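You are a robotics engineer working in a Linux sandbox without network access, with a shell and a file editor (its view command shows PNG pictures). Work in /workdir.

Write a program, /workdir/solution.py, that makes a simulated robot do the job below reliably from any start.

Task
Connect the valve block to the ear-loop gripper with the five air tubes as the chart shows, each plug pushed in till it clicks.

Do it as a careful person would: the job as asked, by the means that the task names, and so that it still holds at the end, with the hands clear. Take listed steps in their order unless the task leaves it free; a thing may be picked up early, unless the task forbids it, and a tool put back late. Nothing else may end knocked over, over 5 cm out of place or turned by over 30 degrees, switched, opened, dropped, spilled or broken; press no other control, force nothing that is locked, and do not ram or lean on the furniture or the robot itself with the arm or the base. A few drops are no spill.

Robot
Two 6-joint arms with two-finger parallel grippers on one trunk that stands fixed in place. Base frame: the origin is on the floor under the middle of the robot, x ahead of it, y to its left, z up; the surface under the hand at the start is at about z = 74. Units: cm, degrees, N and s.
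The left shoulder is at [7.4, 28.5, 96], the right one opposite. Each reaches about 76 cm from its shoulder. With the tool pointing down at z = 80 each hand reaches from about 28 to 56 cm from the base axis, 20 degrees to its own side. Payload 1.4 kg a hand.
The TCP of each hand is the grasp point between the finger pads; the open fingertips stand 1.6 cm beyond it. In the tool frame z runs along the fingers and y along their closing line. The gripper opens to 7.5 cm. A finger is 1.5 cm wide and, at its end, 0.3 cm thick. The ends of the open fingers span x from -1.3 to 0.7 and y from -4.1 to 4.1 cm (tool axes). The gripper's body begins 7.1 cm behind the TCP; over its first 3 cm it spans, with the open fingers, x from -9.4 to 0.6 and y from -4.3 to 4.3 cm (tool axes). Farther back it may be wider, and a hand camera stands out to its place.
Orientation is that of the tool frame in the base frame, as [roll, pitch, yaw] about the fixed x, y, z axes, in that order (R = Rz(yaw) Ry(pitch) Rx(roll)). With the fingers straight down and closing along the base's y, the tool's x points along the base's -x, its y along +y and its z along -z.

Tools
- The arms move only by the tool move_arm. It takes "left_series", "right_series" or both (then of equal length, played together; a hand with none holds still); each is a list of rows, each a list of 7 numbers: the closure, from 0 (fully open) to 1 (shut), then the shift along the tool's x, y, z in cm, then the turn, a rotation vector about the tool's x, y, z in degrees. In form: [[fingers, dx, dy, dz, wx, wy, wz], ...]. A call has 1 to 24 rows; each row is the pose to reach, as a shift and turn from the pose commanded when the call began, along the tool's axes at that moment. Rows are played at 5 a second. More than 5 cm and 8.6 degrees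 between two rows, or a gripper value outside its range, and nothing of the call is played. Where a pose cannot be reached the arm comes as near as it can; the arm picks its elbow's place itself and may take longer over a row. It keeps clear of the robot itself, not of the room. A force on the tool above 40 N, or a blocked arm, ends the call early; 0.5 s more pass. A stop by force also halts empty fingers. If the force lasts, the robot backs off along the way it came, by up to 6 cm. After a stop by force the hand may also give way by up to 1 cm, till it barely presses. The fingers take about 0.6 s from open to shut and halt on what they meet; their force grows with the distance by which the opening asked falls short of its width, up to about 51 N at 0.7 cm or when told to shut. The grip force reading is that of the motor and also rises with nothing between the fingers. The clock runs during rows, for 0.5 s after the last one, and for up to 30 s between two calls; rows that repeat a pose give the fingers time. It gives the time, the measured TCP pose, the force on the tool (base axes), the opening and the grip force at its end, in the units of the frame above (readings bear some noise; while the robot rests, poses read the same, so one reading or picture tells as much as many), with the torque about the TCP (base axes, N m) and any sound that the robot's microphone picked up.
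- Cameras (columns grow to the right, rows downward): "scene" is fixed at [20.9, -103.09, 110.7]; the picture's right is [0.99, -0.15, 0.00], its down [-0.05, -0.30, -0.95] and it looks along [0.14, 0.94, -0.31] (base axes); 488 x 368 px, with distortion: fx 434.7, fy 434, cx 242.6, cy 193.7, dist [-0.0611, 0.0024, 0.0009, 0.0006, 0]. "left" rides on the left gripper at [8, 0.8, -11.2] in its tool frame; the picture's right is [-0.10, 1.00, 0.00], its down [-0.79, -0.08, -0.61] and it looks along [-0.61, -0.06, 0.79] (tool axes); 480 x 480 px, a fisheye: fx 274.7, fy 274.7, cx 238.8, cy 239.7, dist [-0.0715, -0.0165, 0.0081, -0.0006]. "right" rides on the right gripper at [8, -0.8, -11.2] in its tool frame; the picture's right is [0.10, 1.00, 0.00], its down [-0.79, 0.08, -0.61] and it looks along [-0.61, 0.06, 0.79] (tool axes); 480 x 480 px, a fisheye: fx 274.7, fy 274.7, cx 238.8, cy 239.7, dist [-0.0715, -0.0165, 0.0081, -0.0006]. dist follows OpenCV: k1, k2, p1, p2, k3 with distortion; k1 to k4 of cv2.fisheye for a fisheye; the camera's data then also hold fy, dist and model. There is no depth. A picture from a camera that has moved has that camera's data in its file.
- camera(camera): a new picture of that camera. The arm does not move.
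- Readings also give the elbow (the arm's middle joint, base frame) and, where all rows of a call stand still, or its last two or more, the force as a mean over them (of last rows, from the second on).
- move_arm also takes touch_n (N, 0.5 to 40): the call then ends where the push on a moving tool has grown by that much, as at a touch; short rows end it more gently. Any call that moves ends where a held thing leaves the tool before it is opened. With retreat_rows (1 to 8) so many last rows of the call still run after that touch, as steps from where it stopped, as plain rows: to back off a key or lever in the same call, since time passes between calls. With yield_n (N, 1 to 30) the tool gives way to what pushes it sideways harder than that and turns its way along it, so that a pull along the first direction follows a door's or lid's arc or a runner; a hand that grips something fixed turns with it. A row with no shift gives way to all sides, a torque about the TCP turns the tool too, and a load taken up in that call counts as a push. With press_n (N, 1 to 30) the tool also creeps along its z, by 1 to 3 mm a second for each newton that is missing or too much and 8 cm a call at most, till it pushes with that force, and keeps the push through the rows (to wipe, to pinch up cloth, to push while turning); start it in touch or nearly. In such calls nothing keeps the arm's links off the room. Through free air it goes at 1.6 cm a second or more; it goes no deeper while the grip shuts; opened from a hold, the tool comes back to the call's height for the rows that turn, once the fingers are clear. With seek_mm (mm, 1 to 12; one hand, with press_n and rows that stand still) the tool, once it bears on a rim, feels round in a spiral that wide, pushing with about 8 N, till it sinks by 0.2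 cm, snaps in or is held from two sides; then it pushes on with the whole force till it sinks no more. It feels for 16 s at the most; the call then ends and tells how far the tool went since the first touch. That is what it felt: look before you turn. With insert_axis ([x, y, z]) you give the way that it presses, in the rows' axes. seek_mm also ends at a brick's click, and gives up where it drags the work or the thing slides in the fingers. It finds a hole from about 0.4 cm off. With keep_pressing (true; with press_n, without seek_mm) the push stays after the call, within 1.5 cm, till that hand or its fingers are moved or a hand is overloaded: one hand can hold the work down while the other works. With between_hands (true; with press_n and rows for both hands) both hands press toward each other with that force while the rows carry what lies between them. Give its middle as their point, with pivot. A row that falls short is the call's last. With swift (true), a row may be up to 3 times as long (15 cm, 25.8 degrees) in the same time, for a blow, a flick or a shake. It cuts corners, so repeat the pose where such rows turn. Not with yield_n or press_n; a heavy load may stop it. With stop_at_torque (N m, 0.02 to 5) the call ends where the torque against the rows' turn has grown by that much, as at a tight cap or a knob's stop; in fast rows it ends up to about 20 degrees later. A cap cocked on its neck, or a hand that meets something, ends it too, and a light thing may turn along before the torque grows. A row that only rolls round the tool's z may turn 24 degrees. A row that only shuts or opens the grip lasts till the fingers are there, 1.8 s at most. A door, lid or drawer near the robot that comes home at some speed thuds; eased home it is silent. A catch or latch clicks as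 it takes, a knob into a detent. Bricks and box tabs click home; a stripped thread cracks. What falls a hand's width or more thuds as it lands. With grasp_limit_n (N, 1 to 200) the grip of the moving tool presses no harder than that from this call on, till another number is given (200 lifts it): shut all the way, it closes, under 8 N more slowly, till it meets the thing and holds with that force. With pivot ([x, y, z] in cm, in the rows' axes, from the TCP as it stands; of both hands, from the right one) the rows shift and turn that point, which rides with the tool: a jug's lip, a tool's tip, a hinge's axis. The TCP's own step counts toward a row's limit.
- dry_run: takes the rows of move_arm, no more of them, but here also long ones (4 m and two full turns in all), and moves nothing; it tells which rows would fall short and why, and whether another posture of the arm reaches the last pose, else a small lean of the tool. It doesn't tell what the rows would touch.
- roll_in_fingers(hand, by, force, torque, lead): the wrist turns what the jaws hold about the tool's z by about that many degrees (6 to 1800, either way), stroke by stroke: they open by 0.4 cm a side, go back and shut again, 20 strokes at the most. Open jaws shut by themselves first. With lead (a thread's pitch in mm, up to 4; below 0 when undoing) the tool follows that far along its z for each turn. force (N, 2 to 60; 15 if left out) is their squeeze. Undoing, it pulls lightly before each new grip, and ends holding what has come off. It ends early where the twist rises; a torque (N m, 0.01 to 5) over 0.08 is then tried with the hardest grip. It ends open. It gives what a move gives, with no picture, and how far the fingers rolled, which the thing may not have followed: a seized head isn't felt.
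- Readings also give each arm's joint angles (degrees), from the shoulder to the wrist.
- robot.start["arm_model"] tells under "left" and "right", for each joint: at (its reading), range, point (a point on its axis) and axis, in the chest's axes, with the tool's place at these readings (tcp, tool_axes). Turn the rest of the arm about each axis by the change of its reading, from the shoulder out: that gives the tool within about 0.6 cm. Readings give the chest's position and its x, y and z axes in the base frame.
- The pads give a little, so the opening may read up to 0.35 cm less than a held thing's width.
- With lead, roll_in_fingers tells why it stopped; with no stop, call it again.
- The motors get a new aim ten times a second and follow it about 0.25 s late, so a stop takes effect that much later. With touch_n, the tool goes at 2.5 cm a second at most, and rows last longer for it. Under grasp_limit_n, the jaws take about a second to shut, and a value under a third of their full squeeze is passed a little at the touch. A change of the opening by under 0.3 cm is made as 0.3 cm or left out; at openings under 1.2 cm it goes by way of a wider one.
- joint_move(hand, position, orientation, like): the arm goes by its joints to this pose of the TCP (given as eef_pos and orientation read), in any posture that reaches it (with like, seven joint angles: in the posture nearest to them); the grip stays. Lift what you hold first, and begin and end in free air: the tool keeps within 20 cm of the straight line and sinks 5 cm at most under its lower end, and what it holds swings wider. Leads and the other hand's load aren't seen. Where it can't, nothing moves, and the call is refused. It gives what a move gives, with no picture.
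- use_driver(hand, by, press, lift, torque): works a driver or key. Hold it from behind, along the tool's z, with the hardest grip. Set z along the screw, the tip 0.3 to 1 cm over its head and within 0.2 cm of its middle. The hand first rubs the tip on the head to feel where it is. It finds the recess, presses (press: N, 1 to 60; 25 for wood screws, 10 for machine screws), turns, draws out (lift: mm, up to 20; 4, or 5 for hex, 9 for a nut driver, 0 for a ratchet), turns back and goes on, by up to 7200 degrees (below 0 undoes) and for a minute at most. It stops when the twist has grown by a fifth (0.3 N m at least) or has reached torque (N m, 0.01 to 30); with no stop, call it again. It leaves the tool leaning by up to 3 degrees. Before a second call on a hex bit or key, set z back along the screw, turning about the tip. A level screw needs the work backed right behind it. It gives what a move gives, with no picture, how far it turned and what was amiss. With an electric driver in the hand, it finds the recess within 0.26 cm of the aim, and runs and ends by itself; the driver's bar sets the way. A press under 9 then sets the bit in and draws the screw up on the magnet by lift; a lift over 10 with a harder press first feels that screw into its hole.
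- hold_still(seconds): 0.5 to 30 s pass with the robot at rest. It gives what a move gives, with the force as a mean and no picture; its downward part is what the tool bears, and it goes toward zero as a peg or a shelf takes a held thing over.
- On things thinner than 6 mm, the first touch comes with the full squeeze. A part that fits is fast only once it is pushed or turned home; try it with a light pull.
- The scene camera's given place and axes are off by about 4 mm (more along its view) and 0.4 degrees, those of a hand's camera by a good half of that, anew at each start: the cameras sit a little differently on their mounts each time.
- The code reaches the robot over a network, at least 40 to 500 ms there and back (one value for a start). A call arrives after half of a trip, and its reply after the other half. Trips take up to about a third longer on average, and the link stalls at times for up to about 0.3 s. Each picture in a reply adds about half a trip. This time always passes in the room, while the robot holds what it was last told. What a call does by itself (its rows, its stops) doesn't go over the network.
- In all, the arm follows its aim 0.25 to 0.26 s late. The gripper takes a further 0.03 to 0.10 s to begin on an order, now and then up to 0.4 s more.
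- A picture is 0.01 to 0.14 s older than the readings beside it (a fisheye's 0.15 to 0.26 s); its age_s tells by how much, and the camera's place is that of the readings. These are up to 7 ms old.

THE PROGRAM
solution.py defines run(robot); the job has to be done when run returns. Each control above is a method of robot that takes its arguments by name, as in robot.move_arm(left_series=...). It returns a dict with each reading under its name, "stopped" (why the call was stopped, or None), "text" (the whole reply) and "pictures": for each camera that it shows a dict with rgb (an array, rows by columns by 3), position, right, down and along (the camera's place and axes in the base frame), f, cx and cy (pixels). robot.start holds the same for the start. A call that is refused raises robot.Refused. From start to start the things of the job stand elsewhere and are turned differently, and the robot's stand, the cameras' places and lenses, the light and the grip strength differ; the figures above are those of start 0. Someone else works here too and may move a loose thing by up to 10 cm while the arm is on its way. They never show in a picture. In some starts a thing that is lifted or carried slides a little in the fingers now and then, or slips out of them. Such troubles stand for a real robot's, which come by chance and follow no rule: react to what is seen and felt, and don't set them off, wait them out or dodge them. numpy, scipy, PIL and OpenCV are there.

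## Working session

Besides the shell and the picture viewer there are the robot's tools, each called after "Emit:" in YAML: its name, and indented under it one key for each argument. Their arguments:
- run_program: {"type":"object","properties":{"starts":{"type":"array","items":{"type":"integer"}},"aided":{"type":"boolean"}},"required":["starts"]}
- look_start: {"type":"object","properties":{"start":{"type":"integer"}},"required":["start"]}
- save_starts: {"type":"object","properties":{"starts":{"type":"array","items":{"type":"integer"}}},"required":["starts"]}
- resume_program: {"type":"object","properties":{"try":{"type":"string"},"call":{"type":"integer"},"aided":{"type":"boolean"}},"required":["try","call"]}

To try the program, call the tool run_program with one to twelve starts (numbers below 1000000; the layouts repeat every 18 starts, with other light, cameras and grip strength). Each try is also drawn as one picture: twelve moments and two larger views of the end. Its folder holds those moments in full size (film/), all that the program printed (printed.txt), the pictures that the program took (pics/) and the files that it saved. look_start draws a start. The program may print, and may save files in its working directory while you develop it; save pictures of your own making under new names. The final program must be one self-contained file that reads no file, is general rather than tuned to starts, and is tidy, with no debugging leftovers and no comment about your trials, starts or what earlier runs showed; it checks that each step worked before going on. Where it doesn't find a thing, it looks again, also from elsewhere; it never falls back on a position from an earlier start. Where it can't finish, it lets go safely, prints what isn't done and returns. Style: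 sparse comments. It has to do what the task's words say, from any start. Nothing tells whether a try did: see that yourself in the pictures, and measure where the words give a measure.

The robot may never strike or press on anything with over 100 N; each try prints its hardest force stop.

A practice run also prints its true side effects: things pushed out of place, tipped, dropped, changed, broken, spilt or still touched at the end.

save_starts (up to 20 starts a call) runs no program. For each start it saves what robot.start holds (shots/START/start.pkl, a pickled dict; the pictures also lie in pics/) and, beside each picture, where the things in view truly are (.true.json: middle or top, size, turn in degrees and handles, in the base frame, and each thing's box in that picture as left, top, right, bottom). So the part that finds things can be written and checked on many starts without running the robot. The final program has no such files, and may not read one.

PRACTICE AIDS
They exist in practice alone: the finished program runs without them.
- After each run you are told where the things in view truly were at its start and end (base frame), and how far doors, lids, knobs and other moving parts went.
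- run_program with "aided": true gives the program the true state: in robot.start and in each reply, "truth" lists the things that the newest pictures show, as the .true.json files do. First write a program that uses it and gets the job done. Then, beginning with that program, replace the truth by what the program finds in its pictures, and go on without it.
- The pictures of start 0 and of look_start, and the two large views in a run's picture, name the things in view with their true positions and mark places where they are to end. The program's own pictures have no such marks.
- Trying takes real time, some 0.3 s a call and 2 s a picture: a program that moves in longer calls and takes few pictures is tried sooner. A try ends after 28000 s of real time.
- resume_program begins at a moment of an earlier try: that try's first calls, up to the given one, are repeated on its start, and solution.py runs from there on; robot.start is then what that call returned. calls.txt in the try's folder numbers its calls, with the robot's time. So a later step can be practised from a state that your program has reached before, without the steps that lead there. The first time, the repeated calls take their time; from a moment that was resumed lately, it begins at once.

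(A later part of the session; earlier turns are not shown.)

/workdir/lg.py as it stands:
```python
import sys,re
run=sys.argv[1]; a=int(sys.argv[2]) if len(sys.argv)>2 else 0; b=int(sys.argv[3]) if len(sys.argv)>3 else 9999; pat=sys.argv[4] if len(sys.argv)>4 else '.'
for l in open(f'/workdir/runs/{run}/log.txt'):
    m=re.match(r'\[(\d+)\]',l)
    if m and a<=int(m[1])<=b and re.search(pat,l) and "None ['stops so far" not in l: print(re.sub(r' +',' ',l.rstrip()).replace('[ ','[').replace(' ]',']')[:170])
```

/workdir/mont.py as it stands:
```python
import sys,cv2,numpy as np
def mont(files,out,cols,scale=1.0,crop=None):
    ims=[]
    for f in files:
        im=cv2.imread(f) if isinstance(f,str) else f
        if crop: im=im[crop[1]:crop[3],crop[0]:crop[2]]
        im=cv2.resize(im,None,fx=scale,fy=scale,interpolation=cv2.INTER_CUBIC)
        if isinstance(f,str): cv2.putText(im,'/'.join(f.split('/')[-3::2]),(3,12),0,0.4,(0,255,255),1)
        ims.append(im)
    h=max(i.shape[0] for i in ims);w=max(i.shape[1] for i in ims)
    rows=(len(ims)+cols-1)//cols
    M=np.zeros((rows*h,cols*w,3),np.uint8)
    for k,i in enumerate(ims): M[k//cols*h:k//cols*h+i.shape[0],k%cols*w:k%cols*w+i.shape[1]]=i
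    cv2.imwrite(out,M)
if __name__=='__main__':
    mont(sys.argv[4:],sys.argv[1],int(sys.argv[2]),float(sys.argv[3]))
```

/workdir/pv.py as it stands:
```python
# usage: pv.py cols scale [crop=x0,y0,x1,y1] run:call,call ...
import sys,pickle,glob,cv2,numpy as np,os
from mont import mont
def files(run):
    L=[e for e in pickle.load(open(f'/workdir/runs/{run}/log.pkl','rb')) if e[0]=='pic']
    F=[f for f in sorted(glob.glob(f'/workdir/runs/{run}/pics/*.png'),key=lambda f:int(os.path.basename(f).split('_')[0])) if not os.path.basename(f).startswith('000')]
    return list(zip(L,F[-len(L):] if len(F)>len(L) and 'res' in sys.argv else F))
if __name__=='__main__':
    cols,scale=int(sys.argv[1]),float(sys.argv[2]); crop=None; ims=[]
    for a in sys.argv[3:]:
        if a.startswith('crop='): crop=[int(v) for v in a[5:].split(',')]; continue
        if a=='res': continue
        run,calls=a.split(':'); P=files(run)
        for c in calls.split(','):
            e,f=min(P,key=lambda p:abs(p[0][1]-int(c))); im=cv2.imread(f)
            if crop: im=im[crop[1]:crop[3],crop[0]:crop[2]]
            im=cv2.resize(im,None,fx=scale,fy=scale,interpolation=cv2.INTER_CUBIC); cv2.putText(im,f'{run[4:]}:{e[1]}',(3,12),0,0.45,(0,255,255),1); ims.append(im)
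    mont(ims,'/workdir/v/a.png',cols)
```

Emit:
run_program:
  starts: [0,2,9,12,16,15]
  aided: true

```text
start 0: the program ran to its end; ended at 590 s after 413 calls; force stops 0; side effects: none; picture: runs/014_start0/film.png
truly, at the start (base frame, cm): blue air tube middle [29.8, -10.8, 74.3]; blue plug middle [31.1, 17.9, 74.7], turned -3.0 degrees; blue plug middle [28.6, -39.6, 74.7], turned -4.0 degrees; red air tube middle [37.6, -7.2, 74.3]; red plug middle [40.7, 21.5, 74.7], turned -6.0 degrees; red plug middle [34.6, -35.8, 74.7], turned -6.0 degrees; yellow air tube middle [26.9, -24.8, 74.3]; yellow plug middle [24.7, 4.0, 74.7], turned 5.0 degrees; yellow plug middle [29.2, -53.5, 74.7], turned 4.0 degrees; green air tube middle [40.7, -19.3, 74.3]; green plug middle [42.1, 9.4, 74.7], turned -7.0 degrees; green plug middle [41.0, -48.1, 74.7], turned 1.0 degrees; black air tube middle [39.1, -25.6, 74.3]; black plug middle [39.7, 3.2, 74.7], turned -4.0 degrees; black plug middle [39.3, -54.4, 74.7], turned 0.0 degrees
truly, at the end (base frame, cm): blue air tube middle [43.8, -11.2, 80.5]; blue plug middle [49.5, 3.9, 78.7], turned 29.0 degrees; blue plug middle [49.5, -27.3, 78.7], turned 150.0 degrees; red air tube middle [46.1, -14.5, 80.4]; red plug middle [49.5, -0.3, 78.7], turned 29.0 degrees; red plug middle [49.5, -23.1, 78.7], turned -151.0 degrees; yellow air tube middle [45.2, -19.0, 80.9]; yellow plug middle [49.5, -4.5, 78.7], turned 28.0 degrees; yellow plug middle [49.5, -35.7, 78.7], turned 155.0 degrees; green air tube middle [45.0, -23.8, 80.4]; green plug middle [49.5, -8.7, 78.7], turned 34.0 degrees; green plug middle [49.6, -39.9, 78.7], turned 120.0 degrees; black air tube middle [45.4, -24.8,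 80.5]; black plug middle [49.5, -12.9, 78.7], turned 28.0 degrees; black plug middle [49.5, -31.5, 78.7], turned -150.0 degrees
[239] Trying again: the left arm does not reach [43. 13. 97.]
[241] Trying again: the left arm does not reach [43. 13. 97.]
[243] Trying again: the left arm does not reach [43. 13. 97.]
[245] Trying again: the left arm does not reach [43. 13. 97.]
[247] Trying again: the left arm does not reach [43. 13. 97.]
[249] Trying again: the left arm does not reach [43. 13. 97.]
[251] Trying again: the left arm does not reach [43. 13. 97.]
[371] Trying again: the green plug does not find its port
[413] SUM seated 10 t=589.6 real=1347

start 2: the program ran to its end; ended at 401 s after 262 calls; force stops 0; side effects: none; picture: runs/014_start2/film.png
truly, at the start (base frame, cm): blue air tube middle [34.8, -15.1, 74.3]; blue plug middle [33.5, 13.7, 74.7], turned 3.0 degrees; blue plug middle [36.1, -43.9, 74.7], turned 3.0 degrees; red air tube middle [42.9, 1.6, 74.3]; red plug middle [43.4, 30.4, 74.7], turned -2.0 degrees; red plug middle [42.1, -27.1, 74.7], turned -8.0 degrees; yellow air tube middle [31.5, -5.1, 74.3]; yellow plug middle [32.1, 23.7, 74.7], turned -1.0 degrees; yellow plug middle [30.9, -33.9, 74.7], turned -1.0 degrees; green air tube middle [45.8, -7.7, 74.3]; green plug middle [45.9, 21.1, 74.7], turned 0.0 degrees; green plug middle [45.7, -36.5, 74.7], turned 0.0 degrees; black air tube middle [40.3, -11.4, 74.3]; black plug middle [39.9, 17.4, 74.7], turned 1.0 degrees; black plug middle [41.0, -40.2, 74.7], turned 2.0 degrees
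truly, at the end (base frame, cm): blue air tube middle [49.9, -0.9, 80.4]; blue plug middle [54.5, 13.9, 78.7], turned 29.0 degrees; blue plug middle [54.5, -17.3, 78.7], turned 139.0 degrees; red air tube middle [51.0, -4.2, 79.9]; red plug middle [54.5, 9.7, 78.7], turned 30.0 degrees; red plug middle [54.5, -13.1, 78.7], turned -180.0 degrees; yellow air tube middle [53.5, -12.0, 82.4]; yellow plug middle [54.5, 5.5, 78.7], turned 26.0 degrees; yellow plug middle [54.5, -25.7, 78.7], turned 151.0 degrees; green air tube middle [55.9, -15.0, 83.5]; green plug middle [54.5, 1.3, 78.7], turned 30.0 degrees; green plug middle [54.5, -29.9, 78.7], turned 179.0 degrees; black air tube middle [63.4, -14.9, 84.9]; black plug middle [54.5, -2.9, 78.7], turned 29.0 degrees; black plug middle [54.5, -21.5, 78.7], turned 180.0 degrees
[262] SUM seated 10 t=400.0 real=759

start 9: the program ran to its end; ended at 637 s after 445 calls; force stops 0; side effects: none; picture: runs/014_start9/film.png
truly, at the start (base frame, cm): blue air tube middle [25.6, -4.1, 74.3]; blue plug middle [28.5, 24.6, 74.7], turned -6.0 degrees; blue plug middle [22.7, -32.7, 74.7], turned -6.0 degrees; red air tube middle [32.4, -10.0, 74.3]; red plug middle [32.8, 18.8, 74.7], turned -1.0 degrees; red plug middle [32.1, -38.7, 74.7], turned -1.0 degrees; yellow air tube middle [19.3, -12.5, 74.3]; yellow plug middle [18.1, 16.3, 74.7], turned 2.0 degrees; yellow plug middle [20.4, -41.3, 74.7], turned 2.0 degrees; green air tube middle [37.6, -8.7, 74.3]; green plug middle [39.1, 20.0, 74.7], turned -3.0 degrees; green plug middle [36.1, -37.5, 74.7], turned -3.0 degrees; black air tube middle [33.6, -22.0, 74.3]; black plug middle [33.9, 6.8, 74.7], turned 0.0 degrees; black plug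 middle [33.4, -50.8, 74.7], turned 0.0 degrees; tube chart middle [65.5, -11.6, 87.3], turned -92.0 degrees
truly, at the end (base frame, cm): blue air tube middle [35.6, -2.3, 78.1]; blue plug middle [35.7, 11.7, 74.8], turned -124.0 degrees; blue plug middle [44.5, -22.2, 78.7], turned -149.0 degrees; red air tube middle [40.4, -8.4, 77.1]; red plug middle [27.7, 11.4, 74.8], turned -176.0 degrees; red plug middle [44.5, -18.1, 78.7], turned -159.0 degrees; yellow air tube middle [42.9, -11.9, 80.7]; yellow plug middle [44.5, 0.5, 78.7], turned 145.0 degrees; yellow plug middle [44.5, -30.7, 78.7], turned -148.0 degrees; green air tube middle [43.0, -15.9, 80.8]; green plug middle [44.5, -3.7, 78.7], turned 121.0 degrees; green plug middle [44.5, -34.9, 78.8], turned -153.0 degrees; black air tube middle [42.8, -11.9, 79.7]; black plug middle [44.5, -7.8, 79.0], turned 117.0 degrees; black plug middle [44.5, -26.5, 78.7], turned -151.0 degrees; tube chart middle [65.5, -11.6, 87.3], turned -92.0 degrees
[362] Trying again: the yellow plug does not find its port
[411] Trying again: the grip on the red plug reads 0.0 cm
[434] Trying again: the left arm does not reach [43. 13. 97.]
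[436] Trying again: the left arm does not reach [43. 13. 97.]
[438] Trying again: the left arm does not reach [43. 13. 97.]
[440] Trying again: the left arm does not reach [43. 13. 97.]
[442] Trying again: the left arm does not reach [43. 13. 97.]
[445] SUM seated 8 t=636.8 real=1813

start 12: the program ran to its end; ended at 776 s after 597 calls; force stops 1, the hardest at 40 N; side effects: none; picture: runs/014_start12/film.png
truly, at the start (base frame, cm): blue air tube middle [23.3, -4.8, 74.3]; blue plug middle [23.7, 24.0, 74.7], turned -1.0 degrees; blue plug middle [23.0, -33.5, 74.7], turned -1.0 degrees; red air tube middle [28.9, 5.4, 74.3]; red plug middle [27.5, 34.1, 74.7], turned 3.0 degrees; red plug middle [30.6, -23.4, 74.7], turned 3.0 degrees; yellow air tube middle [18.1, 1.9, 74.3]; yellow plug middle [19.5, 30.7, 74.7], turned -3.0 degrees; yellow plug middle [16.8, -26.8, 74.7], turned -3.0 degrees; green air tube middle [34.1, 1.5, 74.3]; green plug middle [31.7, 30.2, 74.7], turned 5.0 degrees; green plug middle [36.5, -27.2, 74.7], turned 5.0 degrees; black air tube middle [31.5, -12.2, 74.4]; black plug middle [22.5, 14.7, 74.7], turned 26.0 degrees; black plug middle [36.4, -40.5, 74.7], turned 9.0 degrees; tube chart middle [68.2, 0.1, 87.3], turned -100.0 degrees
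truly, at the end (base frame, cm): blue air tube middle [44.2, 6.2, 83.0]; blue plug middle [44.5, 18.9, 78.7], turned -40.0 degrees; blue plug middle [44.5, -12.3, 78.7], turned -27.0 degrees; red air tube middle [41.9, 6.5, 80.3]; red plug middle [44.5, 14.7, 78.7], turned 59.0 degrees; red plug middle [44.5, -8.1, 78.7], turned -149.0 degrees; yellow air tube middle [36.1, -6.2, 79.0]; yellow plug middle [44.5, 10.5, 78.7], turned 46.0 degrees; yellow plug middle [16.5, -24.3, 74.8], turned 136.0 degrees; green air tube middle [34.2, 2.7, 76.9]; green plug middle [44.5, 6.3, 78.7], turned -36.0 degrees; green plug middle [33.6, -12.8, 74.8], turned 38.0 degrees; black air tube middle [42.7, -2.6, 79.7]; black plug middle [44.5, 2.1, 78.7], turned 80.0 degrees; black plug middle [44.5, -16.5, 78.7], turned -152.0 degrees; tube chart middle [68.2, 0.1, 87.3], turned -100.0 degrees
[159] Trying again: no hand reaches the yellow plug
[161] Trying again: no hand reaches the yellow plug
[163] Trying again: no hand reaches the yellow plug
[239] Trying again: the green plug does not click
[326] Trying again: the green plug does not find its port
[396] Trying again: the green plug does not find its port
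[471] Trying again: the green plug does not find its port
[597] SUM seated 8 t=776.1 real=2097

start 16: the program ran to its end; ended at 778 s after 575 calls; force stops 0; side effects: none; picture: runs/014_start16/film.png
truly, at the start (base frame, cm): blue air tube middle [23.6, -10.5, 74.4]; blue plug middle [24.4, 17.9, 74.7], turned 4.0 degrees; blue plug middle [20.7, -38.5, 74.7], turned 9.0 degrees; red air tube middle [31.5, -20.0, 74.3]; red plug middle [31.5, 8.9, 74.7], turned 0.0 degrees; red plug middle [31.5, -48.7, 74.7], turned 0.0 degrees; yellow air tube middle [24.2, -28.1, 74.3]; yellow plug middle [19.3, 0.1, 74.7], turned 5.0 degrees; yellow plug middle [29.3, -56.2, 74.7], turned 2.0 degrees; green air tube middle [38.2, -12.2, 74.3]; green plug middle [38.3, 16.6, 74.7], turned 0.0 degrees; green plug middle [38.2, -41.0, 74.7], turned 0.0 degrees; black air tube middle [26.4, -21.4, 74.4]; black plug middle [26.9, 7.3, 74.7], turned -1.0 degrees; black plug middle [25.3, -49.9, 74.7], turned 7.0 degrees; tube chart middle [65.6, -16.3, 87.3], turned -88.0 degrees
truly, at the end (base frame, cm): blue air tube middle [35.5, -6.4, 77.8]; blue plug middle [22.8, 18.5, 74.8], turned 20.0 degrees; blue plug middle [44.5, -27.3, 78.7], turned -148.0 degrees; red air tube middle [38.5, -8.5, 79.2]; red plug middle [30.9, 12.2, 74.8], turned -19.0 degrees; red plug middle [44.5, -23.1, 78.8], turned -150.0 degrees; yellow air tube middle [37.0, -15.0, 78.8]; yellow plug middle [18.1, 2.8, 74.9], turned 72.0 degrees; yellow plug middle [44.5, -35.7, 78.7], turned -154.0 degrees; green air tube middle [41.5, -17.5, 78.4]; green plug middle [37.1, 9.1, 74.8], turned 37.0 degrees; green plug middle [44.5, -39.9, 78.7], turned -149.0 degrees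; black air tube middle [37.8, -9.6, 77.9]; black plug middle [27.7, 15.0, 74.9], turned 48.0 degrees; black plug middle [44.5, -31.5, 78.8], turned -150.0 degrees; tube chart middle [65.6, -16.3, 87.3], turned -88.0 degrees
[46] Trying again: the left arm does not reach [43. 13. 97.]
[229] Trying again: the yellow plug does not find its port
[359] Trying again: the black plug does not click
[511] Trying again: the green plug does not find its port
[552] Trying again: the grip on the yellow plug reads 0.15 cm
[568] Trying again: the left hand fell short by 3.8 cm
[575] SUM seated 5 t=778.0 real=1756

start 15: the program ran to its end; ended at 425 s after 274 calls; force stops 0; side effects: none; picture: runs/014_start15/film.png
truly, at the start (base frame, cm): blue air tube middle [34.4, -20.6, 74.3]; blue plug middle [32.7, 8.1, 74.7], turned 3.0 degrees; blue plug middle [36.1, -49.4, 74.7], turned 3.0 degrees; red air tube middle [46.0, -7.0, 74.5]; red plug middle [47.8, 21.6, 74.7], turned 3.0 degrees; red plug middle [40.3, -35.1, 74.7], turned 166.0 degrees; yellow air tube middle [29.4, -13.5, 74.3]; yellow plug middle [29.8, 15.3, 74.7], turned -1.0 degrees; yellow plug middle [29.1, -42.3, 74.7], turned -1.0 degrees; green air tube middle [49.0, -13.2, 74.4]; green plug middle [43.9, 14.5, 74.7], turned 22.0 degrees; green plug middle [50.0, -41.8, 74.7], turned 6.0 degrees; black air tube middle [43.3, -19.4, 74.3]; black plug middle [37.8, 8.5, 74.7], turned 9.0 degrees; black plug middle [48.0, -47.4, 74.7], turned 3.0 degrees
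truly, at the end (base frame, cm): blue air tube middle [49.2, -0.6, 79.1]; blue plug middle [54.5, 8.9, 78.7], turned 37.0 degrees; blue plug middle [37.6, -21.9, 74.8], turned -12.0 degrees; red air tube middle [47.6, -6.0, 80.8]; red plug middle [54.5, 4.7, 78.7], turned 29.0 degrees; red plug middle [54.5, -18.1, 78.7], turned 121.0 degrees; yellow air tube middle [50.0, -14.5, 80.9]; yellow plug middle [54.5, 0.5, 78.7], turned 28.0 degrees; yellow plug middle [54.5, -30.7, 78.7], turned 92.0 degrees; green air tube middle [48.4, -15.2, 79.5]; green plug middle [54.5, -3.7, 78.7], turned 30.0 degrees; green plug middle [47.5, -39.4, 74.8], turned 166.0 degrees; black air tube middle [57.6, -21.6, 83.9]; black plug middle [54.5, -7.9, 78.7], turned 29.0 degrees; black plug middle [54.5, -26.5, 78.7], turned 1.0 degrees
[199] Trying again: the left arm does not reach [43. 13. 97.]
[201] Trying again: the left arm does not reach [43. 13. 97.]
[203] Trying again: the left arm does not reach [43. 13. 97.]
[205] Trying again: the left arm does not reach [43. 13. 97.]
[207] Trying again: the left arm does not reach [43. 13. 97.]
[209] Trying again: the left arm does not reach [43. 13. 97.]
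[211] Trying again: the left arm does not reach [43. 13. 97.]
[213] Trying again: the left arm does not reach [43. 13. 97.]
[215] Trying again: the left arm does not reach [43. 13. 97.]
[269] Trying again: the left arm does not reach [43. 13. 97.]
[271] Trying again: the left arm does not reach [43. 13. 97.]
[274] SUM seated 8 t=424.0 real=772
```

```bash
cd /workdir && for s in 0 15; do echo "--- $s"; python3 lg.py 014_start$s 0 9999 '==|Trying|lay|regrip|stopped|reach|pop|thud' | grep -v "does not reach .43" | cut -c1-90; done; python3 lg.py 014_start0 237 240 survey;  python3 lg.py 014_start15 197 200 survey; python3 lg.py 014_start15 268 270 survey; python3 lg.py 014_start16 44 47 survey; python3 lg.py 014_start9 432 435 survey
```

```text
--- 0
[12] == black left at [39.55 3.66] 82.0 t=9.6 real=14
[20] lay [36. 15.56 75.83] True
[27] == black left at [35.84 15.96] 88.0 t=31.8 real=50
[51] == green left at [41.79 9.86] 76.0 t=67.7 real=112
[79] == yellow left at [24.54 4.53] 94.0 t=109.6 real=196
[87] lay [24. 12.56 75.83] True
[94] == yellow left at [23.89 13.44] 90.0 t=130.6 real=219
[117] == red left at [40.61 21.99] 86.0 t=163.8 real=284
[140] == blue left at [31.04 18.48] 86.0 t=197.2 real=341
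[168] == red right at [33.59 -38.95] 264.0 t=238.1 real=438
[203] regrip 60 0.5038499945912218
[216] == blue right at [31.12 -40.31] 258.0 t=308.9 real=656
[253] == black right at [39.45 -49.94] 298.0 t=342.2 real=759
[262] lay [33. -49.56 75.83] True
[269] == black right at [32.95 -49.87] 274.0 t=373.4 real=788
[292] == yellow right at [26.52 -46.17] 250.0 t=407.3 real=865
[315] == green right at [41.3 -52.13] 262.0 t=441.4 real=949
[371] Trying again: the green plug does not find its port
[373] lay [36. -47.61 75.86] True
[380] == green right at [35.67 -49.04] 246.0 t=542.1 real=1194
[400] regrip 60 0.4105391694058911
--- 15
[12] == black left at [38.7 8.64] 98.0 t=11.6 real=16
[20] lay [36. 15.56 75.83] True
[27] == black left at [35.74 15.77] 92.0 t=36.1 real=47
[37] lay [40.5 20.06 75.83] True
[44] == black left at [40.16 20.34] 90.0 t=62.5 real=78
[67] == green left at [44.8 14.62] 116.0 t=101.1 real=150
[75] lay [40.5 20.43 75.6] True
[82] == green left at [40.16 20.71] 88.0 t=124.7 real=178
[106] == yellow left at [30.56 15.46] 88.0 t=165.4 real=259
[129] == red left at [49.37 21.77] 88.0 t=203.4 real=342
[152] == blue left at [32.81 8.39] 90.0 t=242.7 real=416
[175] == red right at [39.85 -35.54] 258.0 t=282.2 real=480
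[217] == black right at [44.04 -39.23] 260.0 t=321.9 real=588
[241] == yellow right at [30.43 -39.88] 256.0 t=373.6 real=655
[239] survey gre(41 -52 258) yel(27 -46 252)
[199] survey bla(44 -39 260) yel(31 -40 254)
[269] survey blu(39 -22 258)
[46] survey bla(25 -40 264) blu(27 28 66) blu(21 -29 258) gre(38 17 88) gre(37 -41 270) red(32 9 86) red(31 -49 270) yel(19 1 94) yel(29 -56 272)
[434] survey blu(34 12 326)
```

```bash
cd /workdir && python3 pv.py 3 0.9 014_start0:239 014_start15:199,269 014_start16:45 014_start9:433,434
```

```text
(no output)
```

View /workdir/v/a.png

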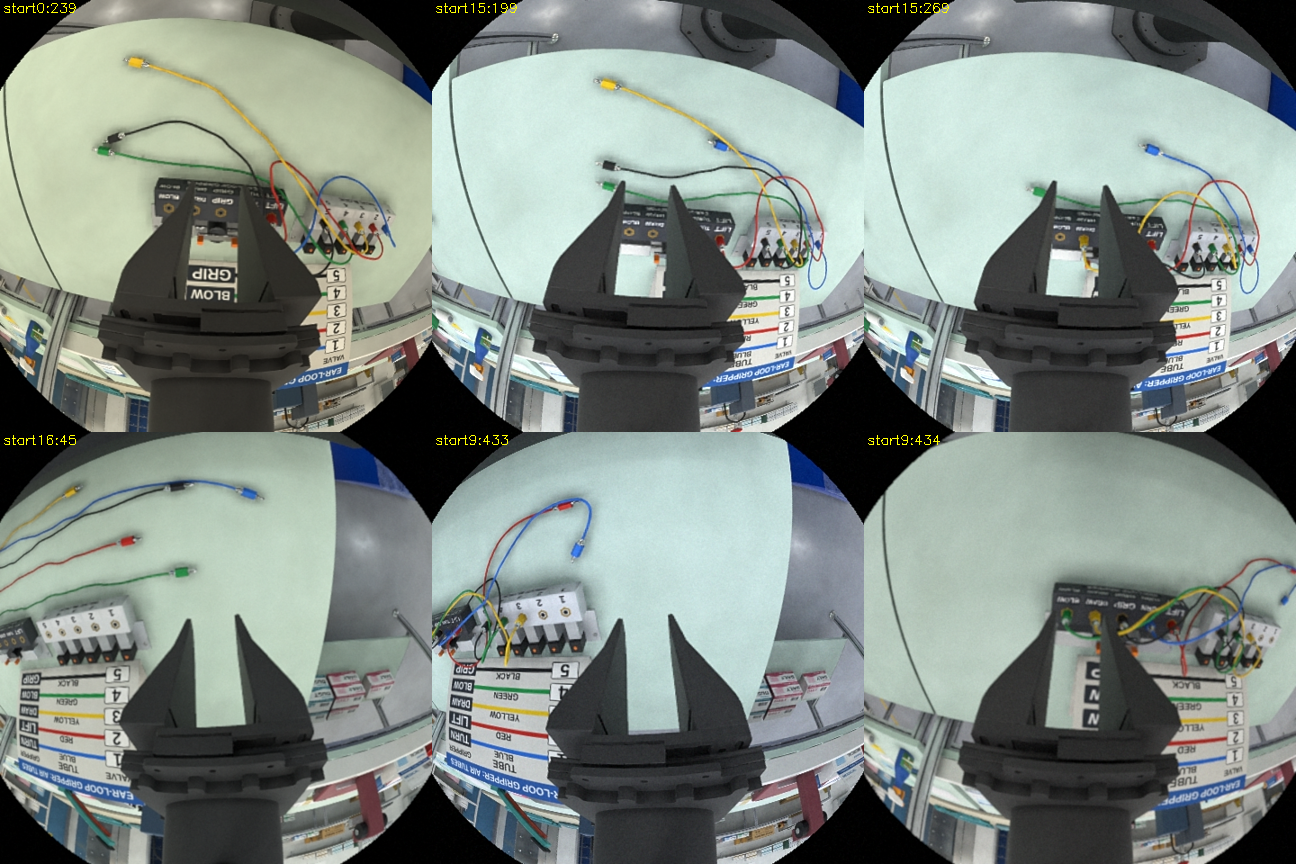

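```bash
cd /workdir; ls; wc -l src/*; cat src/a_base.py src/b_view.py
```

```text
__pycache__
_res.py
arm.py
blk0.pkl
blk0.py
blk1.pkl
blk1.py
blk2.pkl
blk2.py
build.py
cal1.pkl
cal1.py
cal2.py
cam.py
dev.py
ed.py
exp1.py
geo1.py
geo2.py
kin.py
lg.py
lim.py
mont.py
mv.py
off.py
pics
pv.py
res.py
runs
shots
solution.py
src
src_009
start0
stiff.py
stiff2.py
t1.py
t2.py
t3.py
t4.py
t4b.py
t5.py
t6.py
t7.py
t8.py
v
x1.py
x2.py
  105 src/a_base.py
  122 src/b_view.py
   94 src/c_block.py
  229 src/d_arm.py
   42 src/dbg.py
  447 src/e_job.py
 1039 total
"""Connect the valve block to the ear-loop gripper with the five air tubes.

Units are cm, degrees and N. The left hand serves the valve block, the right hand the gripper's block.
"""
import base64
import itertools
from collections import Counter
from contextlib import suppress
from dataclasses import dataclass

import cv2
import numpy as np
from scipy.optimize import least_squares
from scipy.spatial.transform import Rotation

PORTS = {"valve": ["1", "2", "3", "4", "5"], "gripper": ["LIFT", "TURN", "GRIP", "DRAW", "BLOW"]}
CHART = {"blue": ("1", "TURN"), "red": ("2", "LIFT"), "yellow": ("3", "DRAW"),
         "green": ("4", "BLOW"), "black": ("5", "GRIP")}
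COLOURS = ["blue", "red", "yellow", "green", "black"]
CHROMA = np.array([[.14, .28, .57], [.67, .17, .16], [.52, .39, .08], [.18, .52, .30]]) - 1 / 3

UP = np.array([0., 0., 1.])
TABLE = 74.0
LYING = TABLE + 0.7
BLOCK_TOP = TABLE + 4.0
STAND = 17.2
PITCH, FRONT = 4.2, 3.423
STEM_TIP, STEM = 2.4, 1.4

# A plug is held with the tool tilted along it, so that the hand clears the table at the pick and at the port.
TILT = 35.0
AXIS = np.array([np.cos(np.radians(TILT)), 0, np.sin(np.radians(TILT))])
HELD = np.array([0.07, 0, 1.46])


class Trouble(Exception):
    """A step did not work; the job goes on from a new survey."""


def unit(v):
    return np.asarray(v, float) / np.linalg.norm(v)


def turn(vector):
    return Rotation.from_rotvec(vector, degrees=True).as_matrix()


def turn_of(R):
    return Rotation.from_matrix(R).as_rotvec(degrees=True)


def align(a, b):
    v = np.cross(a, b)
    return turn(v / (np.linalg.norm(v) + 1e-12) * np.degrees(np.arctan2(np.linalg.norm(v), a @ b)))


def level(heading):
    h = np.radians(heading)
    return np.stack([np.cos(h), np.sin(h), 0 * h], -1)


def tool_turn(heading, tilt=0.0, lean=0.0):
    """Fingers down with the camera towards the heading, tips tilted that way and leaned to its left."""
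    return turn(UP * heading) @ turn([lean, 0, 0]) @ turn([0, -tilt, 0]) @ np.diag([1., -1., -1.])


def plane(centre, along, across, half_along, half_across, step):
    a, b = (np.arange(-round(h / step), round(h / step) + 1) * step for h in (half_along, half_across))
    return centre + a[:, None, None] * np.asarray(along) + b[None, :, None] * np.asarray(across)


def box_points(low, high):
    return np.array(list(itertools.product(*zip(low, high))), float)


def disc(diameter):
    return cv2.getStructuringElement(cv2.MORPH_ELLIPSE, (diameter, diameter))


@dataclass
class Pose:
    p: np.ndarray
    R: np.ndarray

    def at(self, local):
        return np.asarray(local) @ self.R.T + self.p

    def local(self, point):
        return (np.asarray(point) - self.p) @ self.R

    def moved(self, shift):
        return Pose(self.p + shift, self.R)

    @property
    def yaw(self):
        return np.degrees(np.arctan2(self.R[1, 0], self.R[0, 0]))


@dataclass
class Plug:
    colour: str
    p: np.ndarray
    heading: float
    score: float
    view: "View"
class View:
    """A fisheye picture of a hand's camera, with the camera's and the tool's place."""

    def __init__(self, picture, camera, tool=None, hand=None):
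        self.rgb = np.asarray(picture["rgb"], np.float32)
        self.f = np.array([picture["f"], picture.get("fy", picture["f"])])
        self.c = np.array([picture["cx"], picture["cy"]])
        self.k = np.array(picture["dist"])
        self.camera, self.tool, self.hand = camera, tool, hand
        self.grey = self.rgb.mean(2)
        self.brass = self.rgb[..., 0] - self.rgb[..., 2]
        self._tints = None

    def _warp(self, t):
        return 1 + t ** 2 * np.polyval(self.k[::-1], t ** 2)

    def project(self, points):
        X = self.camera.local(points)
        r = np.hypot(X[..., 0], X[..., 1]) + 1e-9
        t = np.minimum(np.arctan2(r, X[..., 2]), 1.6)
        return X[..., :2] * (t * self._warp(t) / r)[..., None] * self.f + self.c

    def rays(self, pixels):
        m = (np.asarray(pixels, float) - self.c) / self.f
        t = r = np.hypot(m[..., 0], m[..., 1]) + 1e-9
        for _ in range(10):
            t = r / self._warp(t)
        return np.concatenate([m * (np.sin(t) / r)[..., None], np.cos(t)[..., None]], -1) @ self.camera.R.T

    def sample(self, image, points):
        uv = self.project(points).astype(np.float32)
        return cv2.remap(image, uv[..., 0], uv[..., 1], cv2.INTER_LINEAR)

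    def open_part(self, boxes=()):
        """Pixels that show neither the hand, the lens's rim nor one of these boxes."""
        mask = np.zeros(self.grey.shape, np.uint8)
        cv2.circle(mask, tuple(int(v) for v in self.c), 268, 1, -1)
        for outline in self.hand:
            cv2.fillPoly(mask, [np.round(outline).astype(np.int32)], 0)
        for pose, low, high in boxes:
            ys = np.linspace(low[1], high[1], 7)
            for y0, y1 in zip(ys, ys[1:]):
                corners = pose.at(box_points([low[0], y0, low[2]], [high[0], y1, high[2]]))
                if self.camera.local(corners)[:, 2].min() > 0:
                    cv2.fillConvexPoly(mask, cv2.convexHull(np.round(self.project(corners)).astype(np.int32)), 0)
        return mask.astype(np.float32)

    def tints(self):
        """How much of each tube colour every pixel has, and last how far it is from the bare table."""
        if self._tints is None:
            bench = plane(np.array([33, self.camera.p[1], TABLE]), [1, 0, 0], [0, 1, 0], 13, 14, 0.5)
            seen = self.sample(self.rgb, bench)[self.sample(self.open_part(), bench) > 0.9]
            seen = seen[seen[:, 1] >= np.percentile(seen[:, 1], 30)] if len(seen) > 30 else self.rgb[:180].reshape(-1, 3)
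            n = self.rgb / np.median(seen, 0)
            light = n.mean(2)
            chroma = (n + 0.02) / (3 * light + 0.06)[..., None] - 1 / 3
            size = np.linalg.norm(CHROMA, axis=1)
            along = chroma @ (CHROMA / size[:, None]).T
            pure = along > 0.9 * np.linalg.norm(chroma, axis=2, keepdims=True)
            tints = np.clip(along / size * 1.25, 0, 1) * pure * (along == along.max(2, keepdims=True))
            tints *= np.clip(n.max(2, keepdims=True) / 0.1 - 1, 0, 1)
            shade = cv2.medianBlur(np.uint8(np.clip(light * 160, 110, 255)), 61) / 160
            black = np.clip((0.75 - light / shade) / 0.35, 0, 1) * np.clip(2 - 4 * tints.max(2), 0, 1)
            odd = np.clip(np.abs(n / shade[..., None] - 1).max(2) * 4, 0, 1)
            self._tints = [np.float32(m) for m in (*tints.transpose(2, 0, 1), black, odd)]
        return self._tints

    def plugs(self, centre, half, boxes, colours=COLOURS):
        """The plugs that lie on the table around this centre."""
        step = 0.1
        grid = plane(np.array([*centre[:2], LYING]), [1, 0, 0], [0, 1, 0], *half, step)
        uv = self.project(grid).astype(np.float32)
        shown = self.open_part(boxes)
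        found = []
        for colour in colours:
            tint = cv2.remap(self.tints()[COLOURS.index(colour)] * shown, uv[..., 0], uv[..., 1], cv2.INTER_LINEAR)
            solid = cv2.morphologyEx(np.uint8(tint > 0.5), cv2.MORPH_OPEN, disc(11))
            count, labels, stats, _ = cv2.connectedComponentsWithStats(solid)
            for k in range(1, count):
                if 1.7 < stats[k, 4] * step ** 2 < 8 and stats[k, 2:4].max() * step < 4.2:
                    plug = self._fit_plug(colour, grid[labels == k].mean(0), shown)
                    if plug.score > 0.45:
                        found.append(plug)
        return sorted(found, key=lambda plug: -plug.score)

    def front_shift(self, colour, centre, along, across):
        """How far the front of a plug's body is from where a body at this centre would end, along and across."""
        step = 0.05
        tint = self.sample(self.tints()[COLOURS.index(colour)], plane(centre + along, along, across, 2.0, 1.9, step))
        s, t = np.abs(np.mgrid[-10:11, -20:21] * step - [[[0.5]], [[0]]])
        body, rim = (s > 0.52) & (t < 0.72), np.where(s < 0.48, (t > 0.3) & (t < 0.8), t > 0.87)
        match = cv2.matchTemplate(tint, np.float32(body / body.sum() - rim / rim.sum()), cv2.TM_CCORR)
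        best = np.argwhere(match > match.max() - 0.02).mean(0)
        DBG.front = match.max()  #D
        return (best - (np.array(match.shape) - 1) / 2) * step if match.max() > 0.4 else None

    def _fit_plug(self, colour, centre, shown):
        """The stem points away from the nut and the tube; all round there should be bare table."""
        tint, odd = self.tints()[COLOURS.index(colour)] * shown, self.tints()[-1] * shown
        metal = odd * (1 - 0.6 * np.max(self.tints()[:-1], 0))
        headings = np.arange(0, 360, 2.0)
        along, across = level(headings)[:, None], level(headings + 90)[:, None]

        def mean(image, lengths, widths):
            s, t = np.array(list(itertools.product(lengths, widths))).T
            return self.sample(image, centre + s[:, None] * along + t[:, None] * across).mean(1)

        tube = mean(tint, np.arange(-3.1, -2.2, 0.15), [-0.15, 0, 0.15])
        nut = mean(metal, np.arange(-1.9, -1.2, 0.15), np.arange(-0.45, 0.5, 0.15))
        stem = mean(metal, np.arange(1.25, 2.1, 0.15), [-0.15, 0, 0.15])
        body = mean(tint, [-0.85, -0.7, 0.7, 0.85], [-0.6, -0.45, 0.45, 0.6])
        flank = mean(tint, [-0.7, -0.35, 0, 0.35, 0.7], [-0.95, 0.95])
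        fit = tube + nut + 0.5 * stem + 1.5 * (body - flank)
        fit = np.convolve(np.r_[fit[-2:], fit, fit[:2]], [1, 2, 3, 2, 1], "valid")
        k = fit.argmax()
        core = mean(tint, [-0.5, 0, 0.5], [-0.3, 0, 0.3])[k]
        spill = max(mean(tint, [-0.8, -0.4, 0, 0.4, 0.8], [side])[k] for side in (-1.55, 1.55))
        spill = max(spill, mean(tint, [1.7, 2.0, 2.3], [-0.5, 0, 0.5])[k])
        bare = (mean(shown - odd, [2.4], [0]).mean() + 0.01) / (mean(shown, [2.4], [0]).mean() + 0.02)
        parts = np.clip([4 * core - 2.6, 1.4 - 2 * spill, 3 * bare, 2 * nut[k], 0.5 + tube[k]], 0, 1)
        score = parts.prod()
        return Plug(colour, centre, headings[k], score, self)
```

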